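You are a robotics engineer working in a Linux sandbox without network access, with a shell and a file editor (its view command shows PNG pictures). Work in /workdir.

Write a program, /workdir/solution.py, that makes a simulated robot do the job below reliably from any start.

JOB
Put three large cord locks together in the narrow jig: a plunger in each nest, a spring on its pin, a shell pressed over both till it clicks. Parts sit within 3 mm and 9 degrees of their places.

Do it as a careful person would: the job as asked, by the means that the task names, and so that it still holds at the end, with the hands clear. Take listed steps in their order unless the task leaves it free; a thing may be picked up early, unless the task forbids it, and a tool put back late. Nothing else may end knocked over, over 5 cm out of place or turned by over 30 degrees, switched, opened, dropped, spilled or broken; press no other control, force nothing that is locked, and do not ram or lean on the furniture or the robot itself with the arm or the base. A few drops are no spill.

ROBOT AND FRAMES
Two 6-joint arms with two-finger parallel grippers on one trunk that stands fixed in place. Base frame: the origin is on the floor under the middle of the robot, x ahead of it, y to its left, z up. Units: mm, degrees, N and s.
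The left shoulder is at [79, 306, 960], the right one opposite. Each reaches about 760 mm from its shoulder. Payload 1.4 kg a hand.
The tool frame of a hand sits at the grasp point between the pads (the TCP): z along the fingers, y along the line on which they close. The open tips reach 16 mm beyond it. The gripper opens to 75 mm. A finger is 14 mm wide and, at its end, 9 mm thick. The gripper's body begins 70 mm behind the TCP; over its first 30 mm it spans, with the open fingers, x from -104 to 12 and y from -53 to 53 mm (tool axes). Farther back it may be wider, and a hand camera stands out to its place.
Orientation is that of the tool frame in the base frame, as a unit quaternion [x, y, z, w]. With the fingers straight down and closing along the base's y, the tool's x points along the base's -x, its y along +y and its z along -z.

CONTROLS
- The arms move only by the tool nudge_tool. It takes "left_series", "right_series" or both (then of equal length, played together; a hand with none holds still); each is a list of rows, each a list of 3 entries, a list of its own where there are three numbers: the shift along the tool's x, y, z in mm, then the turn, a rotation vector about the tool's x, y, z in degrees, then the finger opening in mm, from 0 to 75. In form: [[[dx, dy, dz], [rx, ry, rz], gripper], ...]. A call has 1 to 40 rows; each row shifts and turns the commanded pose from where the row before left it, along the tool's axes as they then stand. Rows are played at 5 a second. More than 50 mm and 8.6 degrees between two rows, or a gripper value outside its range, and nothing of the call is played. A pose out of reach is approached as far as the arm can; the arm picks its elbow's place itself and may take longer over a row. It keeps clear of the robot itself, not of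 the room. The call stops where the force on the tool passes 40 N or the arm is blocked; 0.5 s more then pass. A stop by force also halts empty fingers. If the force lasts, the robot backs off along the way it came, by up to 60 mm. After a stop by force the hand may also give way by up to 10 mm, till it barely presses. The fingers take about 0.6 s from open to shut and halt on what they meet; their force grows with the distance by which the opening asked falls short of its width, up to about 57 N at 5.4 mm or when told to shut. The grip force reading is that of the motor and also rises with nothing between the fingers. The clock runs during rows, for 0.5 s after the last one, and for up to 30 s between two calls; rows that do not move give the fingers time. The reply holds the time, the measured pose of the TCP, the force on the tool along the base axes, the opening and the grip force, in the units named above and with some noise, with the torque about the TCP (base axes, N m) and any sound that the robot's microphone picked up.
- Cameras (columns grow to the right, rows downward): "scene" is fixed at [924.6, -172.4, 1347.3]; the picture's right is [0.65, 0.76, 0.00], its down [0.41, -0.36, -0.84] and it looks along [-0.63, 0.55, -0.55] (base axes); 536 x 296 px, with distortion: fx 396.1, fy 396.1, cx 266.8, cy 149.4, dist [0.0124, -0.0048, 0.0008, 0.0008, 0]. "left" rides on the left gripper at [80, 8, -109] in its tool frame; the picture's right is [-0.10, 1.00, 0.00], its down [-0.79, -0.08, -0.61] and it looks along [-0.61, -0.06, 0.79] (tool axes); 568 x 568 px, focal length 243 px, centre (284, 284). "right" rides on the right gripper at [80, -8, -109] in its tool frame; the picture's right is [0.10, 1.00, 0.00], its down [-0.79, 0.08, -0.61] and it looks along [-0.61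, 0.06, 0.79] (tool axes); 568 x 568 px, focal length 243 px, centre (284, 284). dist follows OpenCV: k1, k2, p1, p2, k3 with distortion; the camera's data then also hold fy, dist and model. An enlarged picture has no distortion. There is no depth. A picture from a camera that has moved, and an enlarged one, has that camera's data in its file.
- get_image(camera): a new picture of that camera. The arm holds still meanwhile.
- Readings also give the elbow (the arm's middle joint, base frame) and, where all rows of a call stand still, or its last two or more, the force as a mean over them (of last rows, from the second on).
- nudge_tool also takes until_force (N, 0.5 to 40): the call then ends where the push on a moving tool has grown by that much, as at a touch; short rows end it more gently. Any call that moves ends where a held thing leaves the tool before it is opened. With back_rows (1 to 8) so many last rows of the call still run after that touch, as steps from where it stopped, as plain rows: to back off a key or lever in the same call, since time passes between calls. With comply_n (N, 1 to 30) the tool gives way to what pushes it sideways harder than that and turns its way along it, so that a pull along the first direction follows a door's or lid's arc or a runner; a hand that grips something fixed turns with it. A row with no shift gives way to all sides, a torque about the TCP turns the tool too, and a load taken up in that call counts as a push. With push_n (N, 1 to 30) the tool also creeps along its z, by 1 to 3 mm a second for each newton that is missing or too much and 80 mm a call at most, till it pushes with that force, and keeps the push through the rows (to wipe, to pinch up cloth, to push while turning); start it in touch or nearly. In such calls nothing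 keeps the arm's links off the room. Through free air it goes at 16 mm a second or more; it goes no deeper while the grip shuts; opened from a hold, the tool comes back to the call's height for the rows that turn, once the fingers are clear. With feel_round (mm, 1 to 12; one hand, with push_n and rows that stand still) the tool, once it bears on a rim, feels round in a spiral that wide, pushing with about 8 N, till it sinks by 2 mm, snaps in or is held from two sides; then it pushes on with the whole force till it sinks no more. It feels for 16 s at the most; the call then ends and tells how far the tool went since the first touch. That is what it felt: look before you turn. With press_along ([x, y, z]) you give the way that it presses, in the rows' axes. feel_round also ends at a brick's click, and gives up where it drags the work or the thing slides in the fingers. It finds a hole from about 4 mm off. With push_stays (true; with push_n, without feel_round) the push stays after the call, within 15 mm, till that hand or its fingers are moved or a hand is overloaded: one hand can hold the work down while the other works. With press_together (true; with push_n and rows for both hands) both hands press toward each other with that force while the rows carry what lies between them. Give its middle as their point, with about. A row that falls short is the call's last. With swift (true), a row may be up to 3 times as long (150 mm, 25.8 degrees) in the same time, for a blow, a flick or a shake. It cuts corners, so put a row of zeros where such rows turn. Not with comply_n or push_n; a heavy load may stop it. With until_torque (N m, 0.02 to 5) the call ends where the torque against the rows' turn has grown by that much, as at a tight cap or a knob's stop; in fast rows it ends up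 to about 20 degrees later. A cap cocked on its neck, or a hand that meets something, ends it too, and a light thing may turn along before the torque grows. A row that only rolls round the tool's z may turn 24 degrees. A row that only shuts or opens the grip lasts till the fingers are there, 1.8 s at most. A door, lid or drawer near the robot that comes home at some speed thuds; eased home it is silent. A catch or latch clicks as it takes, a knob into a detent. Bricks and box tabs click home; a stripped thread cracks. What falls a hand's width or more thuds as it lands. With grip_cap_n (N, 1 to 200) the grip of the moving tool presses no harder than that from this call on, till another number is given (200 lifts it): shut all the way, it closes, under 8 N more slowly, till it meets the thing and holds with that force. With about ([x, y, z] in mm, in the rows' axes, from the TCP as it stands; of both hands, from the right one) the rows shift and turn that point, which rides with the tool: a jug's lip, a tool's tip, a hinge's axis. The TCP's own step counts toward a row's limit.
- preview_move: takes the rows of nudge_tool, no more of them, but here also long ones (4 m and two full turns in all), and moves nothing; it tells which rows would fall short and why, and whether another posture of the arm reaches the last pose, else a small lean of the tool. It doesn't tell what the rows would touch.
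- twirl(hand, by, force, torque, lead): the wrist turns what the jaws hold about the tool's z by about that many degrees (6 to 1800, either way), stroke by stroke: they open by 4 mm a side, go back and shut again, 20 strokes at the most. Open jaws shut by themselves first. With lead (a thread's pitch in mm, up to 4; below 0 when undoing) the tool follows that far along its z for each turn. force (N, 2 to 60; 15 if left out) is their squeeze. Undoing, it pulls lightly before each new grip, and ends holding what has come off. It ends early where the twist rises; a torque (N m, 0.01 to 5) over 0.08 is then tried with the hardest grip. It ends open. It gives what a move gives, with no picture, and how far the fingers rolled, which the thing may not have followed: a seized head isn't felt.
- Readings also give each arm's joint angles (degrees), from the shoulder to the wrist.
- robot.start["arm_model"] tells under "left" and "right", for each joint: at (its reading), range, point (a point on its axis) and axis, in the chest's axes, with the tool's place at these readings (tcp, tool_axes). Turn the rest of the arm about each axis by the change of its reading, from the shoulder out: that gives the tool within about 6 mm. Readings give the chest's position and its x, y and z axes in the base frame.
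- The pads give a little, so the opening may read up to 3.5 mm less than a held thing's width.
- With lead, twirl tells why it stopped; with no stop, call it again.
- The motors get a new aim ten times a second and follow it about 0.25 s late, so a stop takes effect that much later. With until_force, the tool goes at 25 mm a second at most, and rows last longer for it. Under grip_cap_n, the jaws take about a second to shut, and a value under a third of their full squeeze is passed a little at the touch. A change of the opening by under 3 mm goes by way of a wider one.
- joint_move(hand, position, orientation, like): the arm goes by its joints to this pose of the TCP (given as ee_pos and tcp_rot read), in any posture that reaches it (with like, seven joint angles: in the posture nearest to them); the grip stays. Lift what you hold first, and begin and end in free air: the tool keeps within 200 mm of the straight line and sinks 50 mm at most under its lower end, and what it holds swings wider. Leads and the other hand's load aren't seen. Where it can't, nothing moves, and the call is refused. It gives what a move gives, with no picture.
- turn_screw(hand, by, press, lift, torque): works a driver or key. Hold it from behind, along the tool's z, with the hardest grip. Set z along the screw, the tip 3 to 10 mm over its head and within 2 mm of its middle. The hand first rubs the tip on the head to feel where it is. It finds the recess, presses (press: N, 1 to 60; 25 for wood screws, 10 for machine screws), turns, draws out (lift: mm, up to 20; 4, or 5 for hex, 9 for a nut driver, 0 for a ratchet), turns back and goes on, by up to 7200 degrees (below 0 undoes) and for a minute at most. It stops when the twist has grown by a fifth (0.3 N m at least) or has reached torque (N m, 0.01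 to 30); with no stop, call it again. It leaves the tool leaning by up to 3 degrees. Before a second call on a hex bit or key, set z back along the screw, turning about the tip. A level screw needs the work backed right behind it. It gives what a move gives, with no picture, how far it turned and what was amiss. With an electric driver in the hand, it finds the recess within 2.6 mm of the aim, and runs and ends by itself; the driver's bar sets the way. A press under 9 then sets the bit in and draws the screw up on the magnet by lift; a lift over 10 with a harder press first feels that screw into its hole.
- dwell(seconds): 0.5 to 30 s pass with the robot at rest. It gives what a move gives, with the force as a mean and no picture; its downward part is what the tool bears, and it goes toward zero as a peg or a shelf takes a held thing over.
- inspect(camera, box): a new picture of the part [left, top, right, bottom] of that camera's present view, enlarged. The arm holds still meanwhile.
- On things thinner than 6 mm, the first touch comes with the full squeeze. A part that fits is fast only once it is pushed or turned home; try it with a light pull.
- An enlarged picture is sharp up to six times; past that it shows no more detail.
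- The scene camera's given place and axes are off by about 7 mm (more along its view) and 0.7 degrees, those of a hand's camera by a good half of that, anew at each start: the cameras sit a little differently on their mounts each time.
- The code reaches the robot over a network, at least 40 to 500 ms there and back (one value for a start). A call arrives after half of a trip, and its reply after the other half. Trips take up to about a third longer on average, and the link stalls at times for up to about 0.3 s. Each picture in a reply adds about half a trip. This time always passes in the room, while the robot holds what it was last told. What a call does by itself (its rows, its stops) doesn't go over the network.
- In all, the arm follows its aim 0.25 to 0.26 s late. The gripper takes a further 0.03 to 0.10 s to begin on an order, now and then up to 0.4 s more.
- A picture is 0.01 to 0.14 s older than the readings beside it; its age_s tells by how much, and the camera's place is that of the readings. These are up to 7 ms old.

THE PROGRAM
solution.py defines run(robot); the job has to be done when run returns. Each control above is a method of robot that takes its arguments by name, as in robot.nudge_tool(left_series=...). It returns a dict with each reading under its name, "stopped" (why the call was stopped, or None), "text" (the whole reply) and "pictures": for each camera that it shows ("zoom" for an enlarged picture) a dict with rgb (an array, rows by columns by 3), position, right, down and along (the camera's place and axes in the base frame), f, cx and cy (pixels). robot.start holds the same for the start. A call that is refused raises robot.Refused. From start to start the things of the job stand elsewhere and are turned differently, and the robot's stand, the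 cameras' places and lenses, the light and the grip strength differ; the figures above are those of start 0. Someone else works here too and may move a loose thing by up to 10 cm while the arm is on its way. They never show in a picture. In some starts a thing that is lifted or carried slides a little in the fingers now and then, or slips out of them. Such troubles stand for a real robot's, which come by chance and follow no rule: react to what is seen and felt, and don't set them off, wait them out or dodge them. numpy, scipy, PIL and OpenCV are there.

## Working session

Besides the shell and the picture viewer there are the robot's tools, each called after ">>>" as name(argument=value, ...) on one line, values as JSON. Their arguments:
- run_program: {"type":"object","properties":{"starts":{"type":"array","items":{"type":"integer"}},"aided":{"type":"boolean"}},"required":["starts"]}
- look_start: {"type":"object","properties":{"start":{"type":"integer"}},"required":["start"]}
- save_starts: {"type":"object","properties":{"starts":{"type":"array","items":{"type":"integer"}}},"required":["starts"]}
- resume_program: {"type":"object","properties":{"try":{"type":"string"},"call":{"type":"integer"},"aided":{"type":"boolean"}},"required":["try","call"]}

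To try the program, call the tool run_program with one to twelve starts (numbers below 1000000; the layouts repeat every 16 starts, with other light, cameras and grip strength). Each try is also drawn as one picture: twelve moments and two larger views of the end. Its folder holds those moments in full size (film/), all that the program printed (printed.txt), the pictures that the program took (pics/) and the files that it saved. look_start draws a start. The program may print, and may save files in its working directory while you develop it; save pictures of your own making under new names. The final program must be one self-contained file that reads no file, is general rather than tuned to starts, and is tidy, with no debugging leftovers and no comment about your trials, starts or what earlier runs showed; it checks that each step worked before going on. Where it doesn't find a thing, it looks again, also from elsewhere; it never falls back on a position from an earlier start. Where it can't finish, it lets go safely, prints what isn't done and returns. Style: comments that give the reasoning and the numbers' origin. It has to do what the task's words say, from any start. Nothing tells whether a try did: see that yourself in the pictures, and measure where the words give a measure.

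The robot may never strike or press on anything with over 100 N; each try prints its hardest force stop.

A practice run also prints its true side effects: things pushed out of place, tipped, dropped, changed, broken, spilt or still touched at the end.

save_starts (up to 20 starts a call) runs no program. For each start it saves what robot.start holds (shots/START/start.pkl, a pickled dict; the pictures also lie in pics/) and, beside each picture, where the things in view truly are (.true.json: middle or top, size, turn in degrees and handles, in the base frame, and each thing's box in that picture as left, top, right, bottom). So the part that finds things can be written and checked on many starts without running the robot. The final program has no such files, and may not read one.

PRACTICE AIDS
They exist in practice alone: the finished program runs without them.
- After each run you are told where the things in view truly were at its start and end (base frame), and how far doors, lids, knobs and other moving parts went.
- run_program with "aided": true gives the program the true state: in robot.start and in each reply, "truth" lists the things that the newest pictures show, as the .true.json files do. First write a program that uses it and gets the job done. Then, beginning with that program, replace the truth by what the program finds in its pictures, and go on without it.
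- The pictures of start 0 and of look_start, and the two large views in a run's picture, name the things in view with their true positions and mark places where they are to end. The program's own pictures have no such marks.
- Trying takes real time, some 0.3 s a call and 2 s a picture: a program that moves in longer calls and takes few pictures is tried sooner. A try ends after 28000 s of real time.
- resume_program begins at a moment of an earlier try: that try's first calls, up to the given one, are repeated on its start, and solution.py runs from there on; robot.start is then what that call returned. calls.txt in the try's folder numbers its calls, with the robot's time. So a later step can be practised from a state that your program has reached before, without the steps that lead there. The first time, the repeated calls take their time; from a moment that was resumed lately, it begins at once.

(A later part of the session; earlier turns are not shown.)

```bash
cd /workdir/dev; cat p4_fit.py
```

```text
# ----------------------------------------------------------------------------
# Pictures, and the fit of shapes to the edges in them.
# ----------------------------------------------------------------------------
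def spread(mm, deg):
    """Covariance of a pose from its standard deviations."""
    return np.diag(np.r_[np.broadcast_to(mm, 3), np.broadcast_to(deg, 3) * DEG] ** 2)


def round_kernel(radius):
    return cv2.getStructuringElement(cv2.MORPH_ELLIPSE, (2 * max(round(radius), 1) + 1,) * 2)


def colours(rgb):
    """Soft masks: the green mat, the brown board and the dark grey of the jig."""
    r, g, b = (cv2.GaussianBlur(rgb.astype(np.float32), (0, 0), 0.7) + 5).transpose(2, 0, 1)
    light = (r + g + b) / 3
    green = np.clip(((g - r) / light - 0.10) / 0.12, 0, 1)
    brown = np.clip(((r - g) / light - 0.08) / 0.10, 0, 1) * np.clip(((g - b) / light + 0.02) / 0.08, 0, 1)
    grey = (np.clip((0.30 - (np.abs(g - r) + np.abs(g - b)) / light) / 0.12, 0, 1)
            * np.clip((170 - light) / 40, 0, 1))
    return green, brown, grey


class Node:
    """A pose, in its parent's frame if it has one, and its covariance (None: it is given)."""

    def __init__(self, T, shape=None, cov=None, parent=None):
        self.shape, self.parent = shape, parent
        self.reset(T, cov)

    def reset(self, T, cov):
        self.local, self.prior, self.cov, self.prior_cov = T, T, cov, cov

    def loosen(self, mm, deg):
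        """Take the last fit as the prior of the next, allowing for so much change."""
        self.reset(self.local, self.cov + spread(mm, deg))

    @property
    def T(self):
        return self.local if self.parent is None else self.parent.T @ self.local

    def lineage(self):
        return [self] + ([] if self.parent is None else self.parent.lineage())

    def levers(self, points, pull):
        """For each free node that carries this one: how its six freedoms act on `pull` at the points."""
        for n in self.lineage():
            if n.cov is not None:
                R = np.eye(3) if n.parent is None else n.parent.T[:3, :3]
                yield n, np.c_[pull @ R, np.cross(points - n.T[:3, 3], pull) @ R]


def hidden(points, eye, things, margin=-0.15):
    result = np.zeros(len(points), bool)
    for thing in things:
        back = inv(thing.T)
        result |= thing.shape.hides(apply(back, points), apply(back, eye), margin)
    return result


class View:
    """One picture. `cam` is the Node of the camera's pose (x right, y down, z along)."""

    def __init__(self, picture, cam=None, blockers=()):
        self.rgb = picture['rgb']
        self.f, self.c = picture['f'], np.array([picture['cx'], picture['cy']]) - 0.5
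        self.k1 = picture['dist'][0] if 'dist' in picture else 0.0
        self.size = np.array(self.rgb.shape[1::-1])
        axes = np.c_[picture['right'], picture['down'], picture['along']]
        self.read = pose(Rotation.from_matrix(axes).as_matrix(), picture['position'])
        self.cam = cam or Node(self.read)
        self.blockers = list(blockers)        # nodes that may stand in the way, as the hands do
        self.fields, self.redrawn = {}, {}

    def tone(self):
        # The square root evens out the grain and brings up the edges of the dark jig.
        return cv2.GaussianBlur(np.sqrt(self.rgb.astype(np.float32) * 255 + 800), (0, 0), 0.7)

    def grey(self):
        return cv2.GaussianBlur(np.sqrt(self.rgb.astype(np.float32) * 255 + 800).mean(2), (0, 0), 0.45)

    def frozen(self):
        """This view with the camera taken as given, where it is now."""
        view = copy.copy(self)
        view.cam, view.redrawn = Node(self.cam.T), {}
        return view

    def crop(self, point, radius):
        """Only so much of this view as shows a box round a point: that is quicker to work on."""
        uv = self.project(point + box(radius, radius, radius))
        low = np.clip(uv.min(0), 0, self.size - 8).astype(int)
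        high = np.clip(uv.max(0), low + 8, self.size).astype(int)
        window = np.s_[low[1]:high[1], low[0]:high[0]]
        view = copy.copy(self)
        view.rgb, view.c, view.size = self.rgb[window], self.c - low, high - low
        view.fields, view.redrawn = {}, {}
        for name in {'tone', 'grey', 'white'} & set(vars(self)):
            setattr(view, name, getattr(self, name)[window])
        return view

    def white(self):
        """Soft mask of white plastic. The mat is low in red and the board in blue."""
        level = cv2.GaussianBlur(self.rgb[..., ::2].min(2).astype(np.float32), (0, 0), 1)
        mat = colours(self.rgb[::3, ::3])[0] > 0.5
        usual = np.median(level[::3, ::3][mat]) if mat.mean() > 0.03 else 70
        return np.clip((level - 1.15 * usual - 15) / 30, 0, 1)

    def project(self, points):
        p = apply(inv(self.cam.T), points)
        xy = p[..., :2] / np.maximum(p[..., 2:], 1.0)
        return xy * (1 + self.k1 * (xy ** 2).sum(-1, keepdims=True)) * self.f + self.c

    def rays(self, pixels):
        xy = (np.asarray(pixels, float) - self.c) / self.f
        xy = xy / (1 + self.k1 * (xy ** 2).sum(-1, keepdims=True))
        return unit(np.concatenate([xy, np.ones_like(xy[..., :1])], -1)) @ self.cam.T[:3, :3].T

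    def on_level(self, pixels, z):
        eye, d = self.cam.T[:3, 3], self.rays(pixels)
        return eye + d * ((z - eye[2]) / np.minimum(d[..., 2:], -0.02))

    def scale(self, point):
        """Pixels per mm at a point."""
        return self.f / max(apply(inv(self.cam.T), point)[2], 30.0)

    def inside(self, pixels, border=2):
        return ((pixels > border) & (pixels < self.size - 1 - border)).all(-1)

    def sample(self, image, pixels):
        p = pixels.astype(np.float32)
        return cv2.remap(image, p[..., 0], p[..., 1], cv2.INTER_LINEAR, borderMode=cv2.BORDER_REPLICATE)

    def ripple(self, kernel):
        """Near 1 where light and dark alternate within the kernel, but 0 at a plain edge."""
        depth = (cv2.morphologyEx(self.grey, cv2.MORPH_CLOSE, kernel)
                 - cv2.morphologyEx(self.grey, cv2.MORPH_OPEN, kernel))
        return depth ** 3 / (depth ** 3 + 11.0 ** 3)

    def wires(self, T):
        """This view, redrawn to be bright where wires cross the axis of a spring at T."""
        a, b = self.project(apply(T, [-Z, Z]))
        way, size = round(heading(b - a) / (10 * DEG)) % 18, max(round(self.scale(T[:3, 3])), 2)
        if (way, size) not in self.redrawn:
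            # The kernel is 2 mm long, a little more than the pitch.
            end = np.round(size * np.array([np.cos(way * 10 * DEG), np.sin(way * 10 * DEG)])).astype(int)
            kernel = cv2.line(np.zeros((2 * size + 1,) * 2, np.uint8), (size - end).tolist(),
                              (size + end).tolist(), 1)
            patch = cv2.morphologyEx(self.ripple(kernel), cv2.MORPH_CLOSE, round_kernel(0.7 * size))
            view = self.redrawn[way, size] = copy.copy(self)
            view.tone = np.dstack([cv2.GaussianBlur(patch * 100, (0, 0), 0.5 + 0.12 * size)] * 3)
            view.fields, view.redrawn = {}, {}
        return self.redrawn[way, size]

    def edge_field(self, blur):
        """Edge direction (angle doubled, so that both senses agree) times a levelled strength."""
        if blur not in self.fields:
            gx, gy = (cv2.Sobel(self.tone, cv2.CV_32F, *k) / 5.3 for k in ((1, 0), (0, 1)))
            power = (gx * gx + gy * gy).mean(2)
            field = np.dstack([(gx * gx - gy * gy).mean(2), 2 * (gx * gy).mean(2)])
            self.fields[blur] = cv2.GaussianBlur(field / (power + 7.0 ** 2)[..., None], (0, 0), blur)
        return self.fields[blur]

    def agreement(self, pixels, across, blur):
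        """How well rows of pixels lie on edges of the picture that have the normals `across`."""
        field = self.sample(self.edge_field(blur), pixels)
        score = (field[..., 0] * (across[..., 0] ** 2 - across[..., 1] ** 2)
                 + field[..., 1] * 2 * across[..., 0] * across[..., 1])
        return (score * self.inside(pixels)).mean(-1)

    def match(self, points, directions, blur):
        """The same for edge points in space (guess, point, 3) with their directions."""
        uv = self.project(points)
        return self.agreement(uv, unit(self.project(points + directions) - uv)[..., ::-1] * [1, -1], blur)

    def blocked(self, points, others=(), own=None):
        return hidden(points, self.cam.T[:3, 3], [o for o in others if o is not own and o not in self.blockers]) | \
            hidden(points, self.cam.T[:3, 3], [b for b in self.blockers if b is not own], 0.4)

    def lever(self, points, across):
        """How far points move along `across` in the picture, per mm that they move in space."""
        uv = self.project(points)
        return np.stack([((self.project(points + 0.01 * e) - uv) * across).sum(1) * 100 for e in (X, Y, Z)], 1)


class Probe:
    """The picture's edge strength across each visible edge point of a body in a view."""

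    def __init__(self, view, body, others, reach, step=5.0, soft=0.0):
        self.view, self.body, self.soft = view, body, soft * view.scale(body.T[:3, 3])
        reach = max(reach, 2.5 * self.soft + 2)
        eye = view.cam.T[:3, 3]
        step = max(step / view.scale(body.T[:3, 3]), 0.25)
        p, d, out = body.shape.samples(apply(inv(body.T), eye), step)
        p, d, out = apply(body.T, p), d @ body.T[:3, :3].T, out @ body.T[:3, :3].T
        keep = view.inside(view.project(p)) & ((p - eye) @ view.cam.T[:3, 2] > 20)
        self.whole = int(keep.sum())
        keep[keep] = ~view.blocked(p[keep], others, body)
        p, d, out = p[keep], d[keep], out[keep]
        self.n, self.points, self.directions = len(p), p, d
        if self.n < 3:
            self.n = 0
            return
        self.uv = view.project(p)
        along = unit(view.project(p + 0.1 * d) - self.uv)
        self.across = along[:, ::-1] * [1, -1]
        self.lever = pull = view.lever(p, self.across)
        self.offsets = np.arange(-reach, reach + 0.1, 0.5 if reach < 8 else 1.0)
        grid = self.uv[:, None] + self.across[:, None] * self.offsets[None, :, None]
        slope = sum(view.sample(view.tone, grid + s * 0.75 * self.across[:, None] + t * along[:, None]) * s
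                    for s in (-1, 1) for t in (-1.5, 0, 1.5)) / 3
        strength = np.linalg.norm(slope, axis=2) / np.sqrt(3)
        side = np.sign(((np.cross(d, unit(p - eye)) * out).sum(1))
                       * (np.cross(d, unit(p - eye)) * pull).sum(1))
        strength[slope.sum(2) * side[:, None] > 0] *= 0.35
        # Only ridges count, each at its own sub-pixel place.
        left, mid, right = strength[:, :-2], strength[:, 1:-1], strength[:, 2:]
        ridge = (mid >= left) & (mid > right)
        fine = 0.5 * (left - right) / np.minimum(left - 2 * mid + right, -1e-6)
        self.places = self.offsets[1:-1] + np.clip(fine, -0.5, 0.5) * (self.offsets[1] - self.offsets[0])
        # Grain gives slopes of 1 to 2 levels; from about 8 on an edge is certain.
        self.weights = np.where(ridge, mid ** 3 / (mid ** 3 + 6.0 ** 3) * (1 + mid / 60), 0.0)

    def seek(self, span):
        """Pull toward the shift of the whole outline, up to span mm, that suits the picture best."""
        reach = min(span * self.view.scale(self.body.T[:3, 3]), 90)
        step = max(1.5, reach / 22)
        shifts = grid(*[np.arange(-reach, reach + 0.1, step)] * 2)
        pick = np.linspace(0, self.n - 1, min(self.n, 160)).astype(int)
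        scores = self.view.agreement(self.uv[pick] + shifts[:, None], self.across[pick], round(step * 0.8))
        # Along a straight edge all shifts score alike: a slight bias keeps the least of them.
        best = shifts[(scores - 0.04 * (shifts ** 2).sum(1) / reach ** 2).argmax()]
        self.places, self.weights = (self.across @ best)[:, None], None

    def pull(self, moved, blur):
        """Per point: where the edge is expected, given the points have moved so, and how surely."""
        if self.weights is None:
            return self.places[:, 0], np.ones(self.n)
        w = self.weights * np.exp(-0.5 * ((self.places - moved[:, None]) / max(blur, self.soft)) ** 2)
        total = w.sum(1)
        return (w * self.places).sum(1) / (total + 1e-9), total / (total + 0.25)

    def support(self, blur=1.0):
        """The share of the points that lie on an edge of the picture."""
        return float(np.minimum(self.pull(np.zeros(self.n), blur)[1] * 1.25, 1).mean()) if self.n else 0.0


def free_nodes(pairs):
    return list(dict.fromkeys(n for view, body in pairs for n in view.cam.lineage() + body.lineage()
                              if n.cov is not None))


def remember(nodes):
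    """A function that puts these nodes back as they are now."""
    saved = [(n, n.local, n.cov) for n in nodes]

    def restore():
        for n, local, cov in saved:
            n.local, n.cov = local, cov
    return restore


def fit(pairs, others=(), blurs=(4, 2, 1), step=5.0, seek=0.0):
    """Move the free nodes till the shapes lie on the pictures' edges. pairs: (view, body).

    Each round probes the pictures anew and pulls every edge point toward the ridges within
    about `blur` pixels. With `seek`, a first round looks for the last outline up to so many mm off.
    Returns the last probes, taken at the result.
    """
    bodies = list(dict.fromkeys([b for _, b in pairs] + list(others)))
    nodes = free_nodes(pairs)
    slot = {n: slice(6 * k, 6 * k + 6) for k, n in enumerate(nodes)}
    size = 6 * len(nodes)
    for turn, blur in enumerate(([2] if seek else []) + list(blurs) if nodes else ()):
        probes = [b.shape.probe(v, b, bodies, 2.5 * blur + 2, step) for v, b in pairs]
        if seek and not turn and probes[-1].n:
            probes[-1].seek(seek)
        probes = [p for p in probes if p.n]
        H0, g0, rows = np.zeros((size, size)), np.zeros(size), []
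        for n in nodes:
            H0[slot[n], slot[n]] = np.linalg.inv(n.prior_cov)
            g0[slot[n]] = H0[slot[n], slot[n]] @ gap(n.prior, n.local)
        for p in probes:
            rows.append(np.zeros((p.n, size)))
            for n, part in (*p.body.levers(p.points, p.lever), *p.view.cam.levers(p.points, -p.lever)):
                rows[-1][:, slot[n]] += part
        d, H = np.zeros(size), H0
        for _ in range(8):
            H, g = H0.copy(), g0.copy()
            for p, J in zip(probes, rows):
                target, sure = p.pull(J @ d, blur)
                # Neighbouring points share their errors: each counts as good to 2 pixels only.
                JW = J.T * (sure / max(2.0, blur, p.soft) ** 2)
                H += JW @ J
                g += JW @ target
            d = np.linalg.solve(H, g)
        cov = np.linalg.inv(H)
        for n in nodes:
            n.local, n.cov = nudged(n.local, d[slot[n]]), cov[slot[n], slot[n]]
    return [b.shape.probe(v, b, bodies, 4, step) for v, b in pairs]


def observe(sights, others=()):
    """Fit one (view, body, seek) after the other, keeping only those that the pictures bear out.

    Returns each one's support, 0 if it was not kept, or None if too little of it is in sight.
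    """
    others = [*others, *(body for _, body, _ in sights)]
    kept, before, most, result = [], [], 0.0, []
    for view, body, seek in sights:
        if Probe(view, body, others, 2, 3.0).n < 10:
            result.append(None)
            continue
        pairs = kept + [(view, body)]
        restore = remember(free_nodes(pairs))
        probes = fit(pairs, others, step=4.0, seek=seek)
        after, proof = [p.support() for p in probes], sum(p.n * (p.support() - Shape.least) for p in probes)
        # It must not spoil the earlier fits, unless it outweighs them.
        harmless = all(new > old - 0.12 for new, old in zip(after, before))
        if after[-1] >= body.shape.least and (harmless or proof > most):
            kept, before, most = pairs, after, proof
            result.append(after[-1])
        else:
            restore()
            result.append(0.0)
    return result


def peaks(guesses, scores, apart, count):
    """Indices of the best guesses that differ from each other by more than `apart`."""
    chosen, open_ = [], np.ones(len(scores), bool)
    while len(chosen) < count and open_.any():
        k = int(np.where(open_, scores, -np.inf).argmax())
        chosen.append(k)
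        open_ &= (np.abs(guesses - guesses[k]) > apart).any(1)
    return chosen


def grid(*axes):
    return np.stack(np.meshgrid(*axes, indexing='ij'), -1).reshape(-1, len(axes))


def mean_support(probes):
    return sum(p.support() * p.n for p in probes) / max(sum(p.n for p in probes), 1)


def register(view, mover, bodies, wide_deg, others=(), tries=3, least=0.72):
    """Fit `mover`, which carries the camera, to bodies of known pose if it may be off by so many degrees."""
    start, eye, nodes = mover.local, view.cam.T[:3, 3], free_nodes([(view, b) for b in bodies])
    probes = [Probe(view, b, [*bodies, *others], 2, 8.0) for b in bodies]
    if sum(p.n for p in probes) < 20:
        return 0.0
    points, directions = (np.concatenate([getattr(p, k) for p in probes]) for k in ('points', 'directions'))
    pick = np.linspace(0, len(points) - 1, 200).astype(int)
    step = max(3.0 / view.f, wide_deg * DEG / 14)
    pans = np.arange(-wide_deg * DEG, wide_deg * DEG + step / 2, step)
    sight = unit(points.mean(0) - eye)
    side = unit(np.cross(sight, view.cam.T[:3, 0]))
    turns = grid(pans, pans, np.linspace(-1, 1, 7) * wide_deg * DEG) @ [side, np.cross(sight, side), sight]
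    R = Rotation.from_rotvec(turns).as_matrix()
    scores = view.match((points[pick] - eye) @ R + eye, directions[pick] @ R, round(step * view.f * 0.8))
    results = [(least, remember(nodes))]
    for k in peaks(turns, scores, 2.5 * step, tries):
        results[0][1]()
        mover.local = screw(turns[k], eye, 1.0) @ start
        results.append((mean_support(fit([(view, b) for b in bodies], others, (6, 4, 2, 1), 7.0)), remember(nodes)))
    support, restore = max(results, key=lambda r: r[0])
    restore()
    return support
```

```bash
cd /workdir/dev; cat p3_models.py p2_shape.py
```

```text
# ----------------------------------------------------------------------------
# The things. All sizes were measured from enlarged pictures.
# A part's frame: origin in its middle, x along its length, z up as it sits in the jig.
# The jig's and the board's: origin on the table, x along the length.
# ----------------------------------------------------------------------------
TABLE = 740.0
NEST_PITCH, NEST_FLOOR, NEST_RIM, NEST_HALF = 68.5, 16.8, 23.65, (19.7, 7.4)
BOARD_TOP = 9.0
PLUNGER_HALF = np.array([15.33, 3.12, 11.4])
SHELL_HALF = np.array([20.83, 6.48, 14.04])
SPRING_HALF = np.array([2.6, 2.6, 8.4])
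NOTCH_FLOOR, PIN_TIP = 3.34, 12.95
MOUTH = 15.8, 3.5
FINGER_TIP = 16.0


def rectangle(a, b, z, x=0.0):
    return [[x - a, -b, z], [x + a, -b, z], [x + a, b, z], [x - a, b, z], [x - a, -b, z]]


def oval(a, b, power, y, count=40):
    t = (np.arange(count) + 0.5) * 2 * np.pi / count
    r = (np.abs(np.cos(t)) ** power + np.abs(np.sin(t)) ** power) ** (-1 / power)
    return np.c_[a * r * np.cos(t), np.full(count, y), b * r * np.sin(t)]


def hole(x, y, z, radius):
    t = np.linspace(0, 2 * np.pi, 17)
    return np.c_[x + radius * np.cos(t), np.full(17, y), z + radius * np.sin(t)]


def disc(radius, z, count=12, x=0.0, y=0.0):
    t = np.arange(count) * 2 * np.pi / count
    return np.c_[x + radius * np.cos(t), y + radius * np.sin(t), np.full(count, z)]


def slab(a, b, z, bevel):
    """A box whose upper and upright edges are bevelled."""
    return np.r_[box(a - bevel, b, (z[0], z[1] - bevel)), box(a, b - bevel, (z[0], z[1] - bevel)),
                 box(a - bevel, b - bevel, z)]


def jig_shape(detail=True):
    """Without detail it serves for pictures that are too coarse to show the bevels."""
    shape = Shape().solid(slab(105.7, 26.17, (0, NEST_FLOOR), 1.1), crease=30) if detail else Shape().solid(
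        box(105.3, 26.0, (0, NEST_FLOOR)))
    # The foot of the bar lies in its own soft shadow, which would pull the fit outward.
    shape.cuts = [([-106, -27, -1], [106, 27, 0.5])]
    for side in (-1, 1):
        shape.solid(box((side * 105.3, side * 127.9), 12.05, (0, 3.0)))
    (a, b), (a1, b1), (a2, b2), throat = NEST_HALF, (17.0, 4.63), (15.8, 3.41), 22.1
    for x in NEST_PITCH * np.arange(-1, 2):
        shape.solid(box((x - a, x + a), b, (NEST_FLOOR, NEST_RIM)), hides=not detail)
        if detail:
            shape.line(rectangle(a1, b1, NEST_RIM, x), Z).line(rectangle(a2, b2, throat, x), Z)
            for low, high in (((a, (b2, b)), (a, (b1, b))), (((a2, a), b), ((a1, a), b))):
                wall = np.r_[box(*low, (NEST_FLOOR, throat)), box(*high, (NEST_FLOOR, NEST_RIM))]
                for side in (-1, 1):
                    shape.solid(wall * [side, side, 1] + x * X, edges=False)
    return shape


# The board's holders as boxes: for shells, springs and plungers.
BOARD_HOLDERS = [((x - a, x + a), (y - b, y + b), (BOARD_TOP, top)) for x in (-75.4, 0, 75.4)
                 for a, y, b, top in ((14.45, 46.45, 2.9, 31.4), (1.2, 2.0, 1.2, 16.5), (18.8, -43.7, 5.8, 15.0))]


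def board_shape():
    shape = Shape().solid(box(110, 64, (1.0, BOARD_TOP)))
    for (x, y, (low, top)), pocket in zip(BOARD_HOLDERS[::3], BOARD_HOLDERS[2::3]):
        inset = np.array([1.5, -1.5])
        shape.solid(np.r_[box(x, y, (low, top - 1.5)), box(x + inset, y + inset, (low, top))], crease=25)
        shape.solid(box(*pocket))
    return shape


def plunger_shape():
    a, h, b = PLUNGER_HALF
    notch = 3.36
    shape = Shape().solid(np.concatenate([oval(a - inset, b - inset, 5.2, side * y, 48) for side in (-1, 1)
                                          for y, inset in ((h, 0.58), (h - 0.58, 0))]),
                          crease=180, bright=True, hides=False)
    shape.cuts = [([-notch + 0.1, -5, 10], [notch - 0.1, -1.6, 12]), ([-notch + 0.1, 1.6, 10], [notch - 0.1, 5, 12])]
    shape.solid(box(a - 2, h - 0.1, (2 - b, NOTCH_FLOOR)), edges=False)
    for side in (-1, 1):
        shape.solid(np.r_[box((side * notch, side * 10), h - 0.1, (2 - b, b - 0.4)),
                          box((side * notch, side * (a - 1)), h - 0.1, (4 - b, b - 4))], edges=False)
        y = side * h
        shape.line(hole(-8.71, y, 4.24, 3.83), side * Y).line(hole(8.71, y, 4.24, 3.83), side * Y)
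        shape.line([[-notch, y, b - 0.5], [-notch, y, NOTCH_FLOOR], [notch, y, NOTCH_FLOOR],
                    [notch, y, b - 0.5]], side * Y)
        shape.line([[side * notch, 0.5 - h, b], [side * notch, h - 0.5, b]], Z)
    return shape.solid(np.r_[disc(1.37, NOTCH_FLOOR), disc(1.37, 10.9), disc(0.58, PIN_TIP)], crease=180)


def shell_shape():
    a, h, b = SHELL_HALF
    rings = ((h, 2.94), (5.44, 0.94), (3.48, 0))
    shape = Shape().solid(np.concatenate([oval(a - inset, b - inset, 2.63, side * y)
                                          for side in (-1, 1) for y, inset in rings]), crease=180, bright=True)
    for side in (-1, 1):
        y = side * h
        shape.line(hole(-8.73, y, 0, 3.68), side * Y, 0).line(hole(8.73, y, 0, 3.68), side * Y, 0)
        shape.line([[-0.9, y, -3.55], [0.9, y, -3.55], [0.9, y, 2.6], [-0.9, y, 2.6], [-0.9, y, -3.55]],
                   side * Y, 0)
    # The mouth follows the rounded underside.
    x = np.linspace(-MOUTH[0], MOUTH[0], 9)
    lip = np.c_[x, np.full(9, MOUTH[1]), -b * (1 - np.abs(x / a) ** 2.63) ** (1 / 2.63)]
    rim = np.r_[lip, lip[::-1] * [1, -1, 1], lip[:1]]
    for ends in zip(rim, rim[1:]):
        shape.line(ends, np.mean(ends, 0) * [0.035, 0.04, 0] - Z, 0)
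    return shape


# A finger's cross-sections in the tool frame, y counted from the pad's face.
FINGER = np.array([[(5.4, 3.7, -50), (7.2, 22.9, -50), (-63.1, 23.2, -50), (-63.8, 4.7, -50)],
                   [(4.0, 0.5, -12.8), (6.8, 7.65, -12.8), (-30.1, 7.8, -12.8), (-29.8, 0.67, -12.8)],
                   [(5.2, 0, 16), (5.95, 2.76, 16), (-5.0, 2.3, 16), (-5.2, -0.13, 16)]])


def finger_shape(width):
    shape = Shape()
    for side in (-1, 1):
        root, knee, tip = (FINGER + Y * width / 2) * [1, side, 1]
        shape.solid(np.r_[root, knee], crease=180).solid(np.r_[knee, tip], crease=180)
    shape.cuts = [([-200, -200, -200], [200, 200, -25]), ([-200, -200, -13.2], [200, 200, -12.4])]
    return shape


def hand_shape(width):
    """The fingers with the gripper's body behind them, for what they hide."""
    shape = finger_shape(width)
    # Grey on the grey jig, a fit that is one edge off still has two thirds of its points on edges.
    shape.least = 0.7
    for side in (-1, 1):
        shape.solid(box((-70, 8), side * (width / 2 + np.array([0, 27])), (-75, -49)), edges=False)
    return shape.solid(box((-104, 12), 56, (-110, -62)), edges=False).solid(
        box((-80, -8), 36, (-260, -100)), edges=False)


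class Coil(Shape):
    """A spring has no outline of its own: it is fitted as a cylinder to the patch of its wires."""

    def probe(self, view, body, *rest):
        # The patch's border is only good to 0.6 mm: both sides must keep pulling.
        return Probe(view.wires(body.T), body, *rest, soft=0.6)


def leaflet_shape():
    """An A3 sheet that leans back by 30 degrees on a stand."""
    sheet = [[-210, -96.5, 0], [-210, 55, 264], [210, 55, 264], [210, -96.5, 0], [-210, -96.5, 0]]
    return Shape().solid(np.r_[sheet, box(210, 96.5, (0, 0))], edges=False).line(sheet, [0, -0.87, 0.5], 0)


def block(x, y, z):
    return Shape().solid(box(x, y, z), edges=False)


JIG, JIG_PLAIN, BOARD, LEAFLET = jig_shape(), jig_shape(False), board_shape(), leaflet_shape()
# The jig is screwed to the bench, so the bench's own things are given in the jig's frame:
# the mat, the part of it that belongs to this job, the sideboard and the next work place.
MAT = (-700, 280), (-320, 400)
WORK = (-310, 280), (-309, 200)
SIDEBOARD = (290, 800), (-97, 900), (0, 306)
NEXT_PLACE = (-700, -315), (-320, 100), (0, 45)
NEXT_LEAFLET = shift(-487, 192, 0)
# The robot's cross bar and mast, in the base frame.
CROSS_BAR = (-165, 165), (-430, 430), (785, 850)
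MAST = (-35, 35), (-35, 35), (850, 1600)


class Kind:
    """A kind of part.

    rests: how it can lie on a level surface: the turn from upright, and the yaws that differ.
    twins: the turns that leave it looking the same.
    grips: the axis that the fingers close along, the point that they aim at, a cost, and the turns round the axis.
    bite: how far the fingertips reach beyond that point.
    seat: the height of its middle over the table when it is in its place.
    drop: how far above that place it is let go.
    """

    def __init__(self, name, shape, half, rests, twins, grips, bite, seat, drop=0.0):
        self.name, self.shape, self.half, self.grips = name, shape, half, grips
        self.rests = [(rot(turn * DEG), span * DEG) for turn, span in rests]
        self.twins = np.array([pose(R) for R in twins])
        self.bite, self.seat, self.drop = bite, seat, drop

    def height(self, R):
        """Of its middle over the surface that it rests on."""
        return float(-(self.shape.corners @ R[2]).min())


HALF_TURN = [np.eye(3), rot(Z * np.pi)]
ALL_ROUND = np.arange(0, 360, 3)
# At the end of its reach the hand must lean by about 55 degrees, and holds a part by its near corner.
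REACHING = np.arange(117, 135, 1)
PLUNGER = Kind('plunger', plunger_shape(), PLUNGER_HALF, [(0 * X, 180), (90 * X, 360), (90 * Y, 360)], HALF_TURN,
               [(Y, 5.5 * Z, 0.0, ALL_ROUND), (X, 3 * Z, 1.5, ALL_ROUND), (Y, 8 * Z - 10.5 * X, 3.0, REACHING)]
               + [(Y, 7.5 * Z + a * 8 * X, 1.5, ALL_ROUND) for a in (-1, 1)]
               + [(a * Z, b * 8.5 * X, 4.0, ALL_ROUND) for a in (-1, 1) for b in (-1, 1)],
               bite=4.0, seat=NEST_FLOOR + PLUNGER_HALF[2] + 0.6)
SPRING = Kind('spring', Coil().solid(np.r_[disc(2.6, -8.4, 24), disc(2.6, 8.4, 24)], hides=False, crease=180,
                                     bright=True), SPRING_HALF, [(0 * X, 1), (90 * X, 180)],
              [rot(X * end) @ rot(Z * yaw) for end in (0, np.pi) for yaw in np.arange(0, 360, 10) * DEG],
              [(Y, 4 * Z, 0.0, ALL_ROUND)], bite=3.5, seat=PLUNGER.seat + NOTCH_FLOOR + SPRING_HALF[2], drop=5.0)
SHELL = Kind('shell', shell_shape(), SHELL_HALF, [(0 * X, 180), (90 * X, 360)], HALF_TURN,
             [(Y, 3 * Z, 0.0, ALL_ROUND), (X, 0 * Z, 1.5, ALL_ROUND), (Y, 6 * Z - 9 * X, 3.0, REACHING)]
             + [(a * Z, 0 * Z, 2.0, ALL_ROUND) for a in (-1, 1)],
             bite=6.0, seat=PLUNGER.seat + 9.6)
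KINDS = PLUNGER, SPRING, SHELL


class Shape:
    """What a thing looks like: its edges, and the convex solids that can hide edges."""

    # Right fits have 0.7 or more of their points on edges of the picture, wrong ones 0.5 or less.
    least = 0.55

    def __init__(self):
        self.edges = np.zeros((0, 4, 3))      # two ends and the normals of the two faces
        self.sharp = np.zeros(0, bool)        # seen also where both faces look at the camera
        self.bright = np.zeros(0, bool)       # as an outline, brighter than what is behind it
        self.owner = np.zeros(0, int)         # the solid that cannot hide this edge
        self.solids, self.balls = [], []      # each solid's planes, and a ball that holds it
        self.cuts = []                        # boxes cut out of the first solid's edges
        self.corners = np.zeros((0, 3))

    def _add(self, edges, sharp, bright, owner):
        n = len(edges)
        self.edges = np.concatenate([self.edges, edges])
        self.sharp = np.r_[self.sharp, np.broadcast_to(sharp, n)]
        self.bright = np.r_[self.bright, np.full(n, bright)]
        self.owner = np.r_[self.owner, np.full(n, owner)]

    def solid(self, points, edges=True, hides=True, crease=50, bright=False):
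        points = np.asarray(points, float)
        hull = ConvexHull(points)
        self.corners = np.r_[self.corners, points[hull.vertices]]
        if hides:
            self.solids.append(np.unique(hull.equations.round(5), axis=0))
            middle = (points.min(0) + points.max(0)) / 2
            self.balls.append((middle, np.linalg.norm(points - middle, axis=1).max()))
        if edges:
            face, side = np.nonzero(hull.neighbors > np.arange(len(hull.neighbors))[:, None])
            n0, n1 = hull.equations[face, :3], hull.equations[hull.neighbors[face, side], :3]
            ends = [points[hull.simplices[face, (side + k) % 3]] for k in (1, 2)]
            cos = (n0 * n1).sum(1)
            real = cos < 0.99999
            self._add(np.stack([*ends, n0, n1], 1)[real], cos[real] < np.cos(crease * DEG),
                      bright, len(self.solids) - 1 if hides else -1)
        return self

    def line(self, points, facing, owner=-1):
        """A sharp edge along a polyline, seen from the side that `facing` points to."""
        p = np.asarray(points, float)
        n = np.broadcast_to(unit(facing), p[1:].shape)
        self._add(np.stack([p[:-1], p[1:], n, n], 1), True, False, owner)
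        return self

    def probe(self, *args):
        return Probe(*args)

    def hides(self, points, eye, margin=-0.15, owner=None):
        """Which points lie behind or inside a solid (grown by margin), seen from eye."""
        hidden = np.zeros(len(points), bool)
        rays = unit(points - eye)
        for k, (planes, (middle, radius)) in enumerate(zip(self.solids, self.balls)):
            near = (middle - eye) @ (middle - eye) - (rays @ (middle - eye)) ** 2 < (radius + 1) ** 2
            if owner is not None:
                near &= owner != k
            if not near.any():
                continue
            at_point = points[near] @ planes[:, :3].T + planes[:, 3] - margin
            at_eye = planes[:, :3] @ eye + planes[:, 3] - margin
            with np.errstate(divide='ignore', invalid='ignore'):
                t = at_point / (at_point - at_eye)
            enter = np.where(at_point > 0, np.where(at_eye > 0, 2, t), 0).max(1)
            leave = np.where((at_point <= 0) & (at_eye > 0), t, 1).min(1)
            hidden[near] |= enter < leave
        return hidden

    def samples(self, eye, step):
        """Points on the edges seen from eye, with directions and outward normals (or zeros)."""
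        a, b, n0, n1 = self.edges.transpose(1, 0, 2)
        sight = unit(eye - (a + b) / 2)
        f0, f1 = (n0 * sight).sum(1), (n1 * sight).sum(1)
        outline = f0 * f1 < 0
        # A crease next to a face that is seen nearly edge-on cannot be told from the outline.
        seen = outline | (self.sharp & (np.minimum(f0, f1) > 0.12))
        a, d = a[seen], (b - a)[seen]
        ends = np.cumsum(np.linalg.norm(np.cross(d, sight[seen]), axis=1))
        at = np.arange(step / 2, ends[-1] if len(ends) else 0, step)
        i = np.searchsorted(ends, at)
        starts = np.r_[0, ends][i]
        points = a[i] + d[i] * ((at - starts) / (ends[i] - starts))[:, None]
        out = ((n0 + n1) * (outline & self.bright)[:, None])[seen][i]
        owner = self.owner[seen][i]
        keep = ~self.hides(points, eye, owner=owner)
        for low, high in self.cuts:
            keep &= ~((points > low) & (points < high)).all(1)
        return points[keep], unit(d[i])[keep], out[keep]
```

```bash
cd /workdir/dev; cat p90_plan.py
```

```text
# ----------------------------------------------------------------------------
# Choosing grasps.
# ----------------------------------------------------------------------------
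PLAY = 3.0                                    # between each open finger and the part, as a rule
REGRASP = 4.0                                 # the cost of setting a part down on the way
DRAG = 28.0                                   # the soft arm lags by up to 8 mm of this
BARE_HAND = hand_shape(10)


@functools.cache
def grasps(kind):
    """All the clean ways to hold a kind: the tool's poses in the part's frame, the widths, and costs."""
    found, thin = [], X if kind is SPRING else Y
    for axis, aim, cost, turns in kind.grips:
        for turn in turns * DEG:
            along = rot(axis * turn) @ (X if axis[2] else Z)
            R = np.c_[np.cross(axis, along), axis, along]
            width = 2 * kind.half @ np.abs(axis)
            found.append((pose(R, aim - along * (FINGER_TIP - kind.bite)), width, cost))
            # A part that lies flat is taken with a corner of the pads, which just touches the table.
            down = thin * np.sign(along @ thin)
            if along @ down > 0.5 and abs(axis @ thin) < 0.5:
                corner = np.array([np.clip(40 * R[:, 0] @ down, -5.5, 5.5), 0, FINGER_TIP])
                lowest = max(down @ R @ [x, 0, z] for z, *sides, _ in FINGER_BULK[-2:] for x in sides)
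                depth = min(kind.half @ np.abs(thin) - 0.1, 5.0)
                origin = aim - R @ (corner * [0.5, 0, 1] - 0.8 * depth * Z)
                found.append((pose(R, origin + down * (depth - lowest - origin @ down)), width, cost + 0.6))
    return tuple(np.array(column) for column in zip(*found))


def ramp(value, free, worst, cost, give=0.0):
    """No cost at `free`, growing to `cost` at `worst`, and not allowed beyond, but for a share `give`."""
    share = np.maximum((value - free) / (worst - free), 0)
    return np.where(share > 1 + give, np.inf, cost * share ** 2)


def tool_costs(arm, tools, widths, space, eye, give=0.0, play=PLAY, shut=np.inf):
    """What it costs an arm to work with its tool at each of these poses, which lie close together.

    The fingers open by `play` from their widths, and may close as far as `shut`.
    """
    costs = ramp(np.abs(tools[:, 2, 1]), 0.12, 0.6, 20) + ramp(tools[:, 2, 2], -0.75, -0.3, 3.5, give)
    point = (tools @ [0, 0, FINGER_TIP, 1]).mean(0)[:3]
    # A typical posture tells how the readings will be off there.
    out = unit((point - arm.chain.points[0]) * [1, 1, 0])
    typical = arm.chain.inverse(pose(np.c_[-out, np.cross(Z, out), -Z] @ rot(-0.4 * Y), point))[0]
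    offset = arm.error.predict(typical, arm.travel + 100)[0]
    live = np.nonzero(costs < np.inf)[0]
    for rise in (40, 0):
        read = tools[live]
        read[:, :3, :3] = rot(-offset[3:]) @ read[:, :3, :3]
        read[:, :3, 3] += rise * Z - offset[:3]
        q, room = arm.chain.inverse(read)
        # With the elbow bent by less than 30 degrees the force reading runs wild.
        costs[live] += ramp(room / DEG, 15, 3, 1.5, give) + ramp(q[:, 2] / DEG, 50, 30, 1.5, give)
        keep = costs[live] < np.inf
        live, q = live[keep], q[keep]
    if len(live):
        tools, widths = tools[live], np.broadcast_to(widths, len(costs))[live]
        extra = ramp(space.links(arm.chain, q), 30, 5, 3, give)
        for width in np.unique(widths):
            inner = min(width, shut)
            floor, rest = space.hand(tools[widths == width], hand_balls(inner, play + (width - inner) / 2))
            extra[widths == width] += ramp(floor, 1.5, -0.4, 0.7, 4 * give) + ramp(rest, 7, 0.5, 4, give)
        # The hand's camera sees best from 55 degrees off the plumb line. The scene camera should
        # see the fingertips too, and from another side.
        sight = tools[:, :3, :3] @ unit([80, 0, -125])
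        toward = unit(eye - point)
        extra += ((np.arccos(sight[:, 2]) / DEG - 52) / 35) ** 2 + 6 * np.maximum(sight @ toward - 0.75, 0)
        eyes = ((eye - tools[:, :3, 3])[:, None] @ tools[:, :3, :3])[:, 0]
        bones = arm.chain.skeleton(q)[:, 1:] - point
        bones = np.concatenate([bones, (bones[:, 1:] + bones[:, :-1]) / 2], 1)
        extra += 2.0 * (BARE_HAND.hides(eyes, np.array([0, 0, FINGER_TIP + 4]), 1.0)
                        | (np.linalg.norm(np.cross(bones, toward), axis=2).min(1) < 60))
        costs[live] += extra
    return costs


def grasp_costs(arm, kind, T, space, eye, give=0.0):
    """For each clean grasp of a part at T: what it costs this arm, and the best tool pose for it."""
    keys, widths, plain = grasps(kind)
    twins = T @ kind.twins
    if kind is SPRING:
        # It is never held by its lower end.
        twins = twins[twins[:, 2, 2] > -0.5]
    tools = twins[:, None] @ keys
    costs = tool_costs(arm, tools.reshape(-1, 4, 4), np.tile(widths, len(twins)), space, eye, give)
    costs = costs.reshape(len(twins), -1) + plain
    return costs.min(0), tools[costs.argmin(0), np.arange(len(keys))]


def pinches(part, random, count=4000):
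    """Rough ways to take a part that lies too awkwardly for a clean one: clean grasps, askew at random.

    The closing pads square the part up, or at least hold it well enough to bring it into the open.
    Returns the tool's poses, the widths to clear, the clean grasps' poses and numbers, and costs.
    """
    kind = part.kind
    keys, widths, plain = grasps(kind)
    clean = (part.T @ kind.twins)[:, None] @ keys
    twin, key = np.nonzero((np.abs(clean[..., 2, 1]) < 0.15) & (clean[..., 2, 2] < -0.3))
    chosen = random.integers(len(key), size=count)
    clean, key, reach = clean[twin, key][chosen], key[chosen], max(0.5 * kind.half[0], 4.5)
    lean, yaw, slide, lift = random.uniform(-1, 1, (4, count)) * [[0.55], [0.8], [reach], [3]]
    lean *= random.random(count) < 0.6
    level = unit(np.cross(clean[:, :3, 1], Z))
    R = (Rotation.from_rotvec(yaw[:, None] * Z) * Rotation.from_rotvec(lean[:, None] * level)).as_matrix()
    tools = clean.copy()
    tools[:, :3, :3] = R @ clean[:, :3, :3]
    tools[:, :3, 3] += ((clean - tools)[:, :3, 2] * (FINGER_TIP - 3) + slide[:, None] * level
                        + np.maximum(lift, 0)[:, None] * Z)
    # Centre the fingers on the part, and see how much of it comes between the pads.
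    corners = part.shape.corners
    bulk = np.concatenate([corners * [a, 1, b] if kind is not SPRING else corners * [1, 1, a * (2 * b - 1)]
                           for a in (0.2, 0.5, 0.75, 1) for b in (0.2, 0.6, 1)])
    bulk = apply(part.T, bulk[random.choice(len(bulk), 300)])
    local = (bulk - tools[:, None, :3, 3]) @ tools[:, :3, :3]
    low, high = local[..., 1].min(1), local[..., 1].max(1)
    tools[:, :3, 3] += tools[:, :3, 1] * ((low + high) / 2)[:, None]
    between = (np.abs(local[..., 0]) < 5) & (local[..., 2] < FINGER_TIP - 1)
    caught = np.where(between, local[..., 1], -99).max(1) - np.where(between, local[..., 1], 99).min(1)
    good = (caught > 0.9 * widths[key]) & (between.mean(1) > 0.04)
    # Pads that meet a broad side askew may not square it up. A standing spring is round.
    askew = lean ** 2 + yaw ** 2 * (kind is not SPRING or abs(part.T[2, 2]) < 0.5)
    costs = plain[key] + askew * (6 + widths[key] / 2) + 0.4 * np.maximum(lift, 0) + (slide / reach) ** 2
    return tools[good], np.ceil(high - low)[good], clean[good], key[good], costs[good]


class Grasp:
    """How an arm is to take a part. `grip` is the tool's pose in the part's frame.

    The fingers must clear `span` by `play`. Shut, they stand `width` apart along `axis` of the part.
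    """

    def __init__(self, cost, arm, part, tool, width, span=None, clean=None, play=PLAY):
        self.cost, self.arm, self.part, self.width, self.play = cost, arm, part, width, play
        self.grip, self.span = inv(part.T) @ tool, span or width
        self.axis = part.T[:3, :3].T @ (tool if clean is None else clean)[:3, 1]
        self.rough = clean is not None
        self.stroke = None                    # if set, the shut fingers only drag the part so far


class Planner:
    """Plans how to bring a part of a kind to a nest, if need be by way of free spots on the mat."""

    def __init__(self, bench, kind, nest, without=()):
        self.bench, self.kind, self.nest, self.eye = bench, kind, nest, bench.scene.node.T[:3, 3]
        for self.give in (0.0, 0.15, 0.3):
            self.last = self.costs(self.seat(), bench.space(without, nest), self.give)
            if self.last.min() < np.inf:
                break

    def blocker(self):
        """The loose part that stands in the hand's way to the nest, if there is one."""
        loose = [p for p in self.bench.parts if p.nest is None]

        def cost(kept):
            return Planner(self.bench, self.kind, self.nest, [p for p in loose if p is not kept]).last.min()

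        return max(loose, key=cost) if self.last.min() > cost(None) + 3 * REGRASP else None

    def seat(self):
        return shift(0, 0, self.kind.drop) @ self.bench.seat(self.kind, self.nest)

    def costs(self, T, space, give=0.0):
        return np.concatenate([grasp_costs(arm, self.kind, T, space, self.eye, give)[0] for arm in self.bench.arms])

    def detours(self):
        """The stops, what is left to do from each, and what is left to do once the part is held by each grasp."""
        space, stops, table = self.bench.space(), [], []
        for spot in self.bench.free_spots():
            for rest, span in self.kind.rests:
                for yaw in np.arange(0, span, 22.5 * DEG):
                    stops.append(pose(rot(Z * yaw) @ rest, spot + Z * self.kind.height(rest)))
                    table.append(self.costs(stops[-1], space) + (rest[2, 2] < 0.5))
        table, onward = np.array(table).reshape(-1, len(self.last)), self.last
        for _ in range(4):
            left = (table + onward).min(1) + REGRASP
            onward = np.minimum(self.last, (table + left[:, None]).min(0, initial=np.inf))
        return stops, left, onward

    def grasp(self, parts, grudge):
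        """The best way to take one of the parts, or None. grudge(arm, part, tools) gives further costs."""
        firsts = []
        for part in parts:
            space = self.bench.space(without=[part], nest=part.nest)
            for k, arm in enumerate(self.bench.arms):
                costs, tools = grasp_costs(arm, self.kind, part.T, space, self.eye)
                firsts.append((k, part, costs + part.doubt + grudge(arm, part, tools), tools))

        def best(onward):
            totals = np.array([costs + onward.reshape(2, -1)[k] for k, _, costs, _ in firsts])
            row, key = np.unravel_index(totals.argmin(), totals.shape)
            k, part, _, tools = firsts[row]
            return Grasp(totals[row, key], self.bench.arms[k], part, tools[key], grasps(self.kind)[1][key])

        found = best(self.last)
        if found.cost >= 2 * REGRASP + self.last.min():
            found = best(self.detours[2])
        if found.cost > 7 * REGRASP + self.last.min():
            found = min([found, *(g for part in parts for g in self.pinch(part, grudge))], key=lambda g: g.cost)
        if found.cost > 15 * REGRASP + self.last.min():
            found = min([found, *(g for part in parts for g in self.drag(part, grudge))], key=lambda g: g.cost)
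        return found if found.cost < np.inf else None

    def pinch(self, part, grudge):
        """Yields the best rough ways to take a part, out of some batches."""
        space, random = self.bench.space(without=[part]), np.random.default_rng(0)
        for _ in range(8):
            tools, spans, clean, keys, plain = pinches(part, random)
            for arm, onward in zip(self.bench.arms, self.detours[2].reshape(2, -1)):
                for play, cost in ((PLAY, 3 * REGRASP), (1.5, 4 * REGRASP)):
                    costs = (plain + cost + part.doubt + grudge(arm, part, tools) + onward[keys]
                             + tool_costs(arm, tools, spans, space, self.eye, 0.1, play, 2 * part.kind.half[1]))
                    k = costs.argmin()
                    yield Grasp(costs[k], arm, part, tools[k], grasps(part.kind)[1][keys[k]], spans[k], clean[k], play)

    def drag(self, part, grudge, count=4000):
        """Yields for each arm the best of some random ways to draw a part into the open, with shut fingertips on it."""
        bench, random, tips = self.bench, np.random.default_rng(0), hand_balls(0)[0][0]
        space, top = bench.space(without=[part]), part.T[:3, 3] + Z * part.kind.height(part.T[:3, :3])
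        for arm in bench.arms:
            yaw, tilt, aside, way = random.uniform([-1, 0, -6, 0], [1, 1, 6, 2 * np.pi], (count, 4)).T
            tools = np.tile(np.eye(4), (count, 1, 1))
            R = tools[:, :3, :3] = Rotation.from_euler(
                'ZY', np.c_[heading(top - arm.chain.points[0]) + yaw, np.pi - tilt]).as_matrix()
            contact = tips[(R[:, 2] @ tips.T).argmin(1)] * [1, 0, 1] + aside[:, None] * Y
            tools[:, :3, 3] = top - (R @ contact[..., None])[..., 0]
            strokes = DRAG * np.c_[np.cos(way), np.sin(way), 0 * way]
            costs = 12 * REGRASP + self.last.min() + part.doubt + grudge(arm, part, tools) + (aside / 4) ** 2
            for share in (0, 0.5, 1):
                moved = tools.copy()
                moved[:, :3, 3] += share * strokes
                costs += tool_costs(arm, moved, 0, space, self.eye, 0.1, 0.5)
            # It should end clear of all, and nearer to the arm.
            ends = part.T[:3, 3] + strokes
            costs += (ramp(space.gaps(ends)[:, 1:].min(1), 35, 8, 12) + np.where(bench.allowed(ends), 0, np.inf)
                      + ramp(np.linalg.norm((ends - arm.chain.points[0])[:, :2], axis=1), 500, 700, 8))
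            k = costs.argmin()
            grasp = Grasp(costs[k], arm, part, tools[k], 0, play=0.5)
            grasp.stroke = strokes[k]
            yield grasp

    def target(self, arm, part, seat_cost):
        """Where to put a part as it is now held: its pose there, and whether that is its place in the nest."""
        def best(T, space):
            twins = T @ part.kind.twins
            if part.kind is SPRING:
                # Its own ends are alike, but the fingers must be at the upper one.
                twins = twins[twins[:, 2, 2] * (inv(part.local) @ [0, 0, FINGER_TIP - 3, 1])[2] > -0.5]
            costs = tool_costs(arm, twins @ inv(part.local), round(arm.width + 1), space, self.eye, self.give + 0.2)
            return costs.min(), twins[costs.argmin()]

        cost, T = best(self.seat(), self.bench.space(nest=self.nest))
        found = cost + seat_cost, shift(0, 0, -self.kind.drop) @ T, True
        if found[0] >= 2 * REGRASP + self.last.min():
            space, (stops, left, _) = self.bench.space(), self.detours
            for stop, onward in zip(stops, np.minimum(left, 60)):
                if onward < found[0] and space.gaps(stop[:3, 3])[1:].min() > 25:
                    cost, T = best(stop, space)
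                    found = min(found, (cost + onward + (abs(T[2, 2]) < 0.5), T, False), key=lambda f: f[0])
        if found[0] == np.inf:
            raise Mishap(f'no place was found to put the {part.kind.name}')
        return found[1:]


def best_order(bench):
    """The leaflet's order, unless a finished lock would then stand in the hand's way."""
    eye = bench.scene.node.T[:3, 3]

    @functools.cache
    def cost(kind, nest, done):
        placed = [Part(k, bench.seat(k, n), None) for k, n in done]
        for part, (_, n) in zip(placed, done):
            part.nest = n
        space = bench.space(without=bench.parts, nest=nest, extra=placed)
        T = shift(0, 0, kind.drop) @ bench.seat(kind, nest)
        return min(40, *(grasp_costs(arm, kind, T, space, eye)[0].min() for arm in bench.arms))

    def total(order):
        return sum(cost(kind, nest, frozenset(order[:k])) for k, (kind, nest) in enumerate(order))

    leaflet = [(kind, 0) for kind in KINDS] + [(kind, nest) for kind in KINDS for nest in (1, 2)]
    other = min(([(kind, nest) for nest in nests for kind in KINDS] for nests in ((0, 1, 2), (2, 1, 0))), key=total)
    return other if total(other) < total(leaflet) - 2 else leaflet
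```

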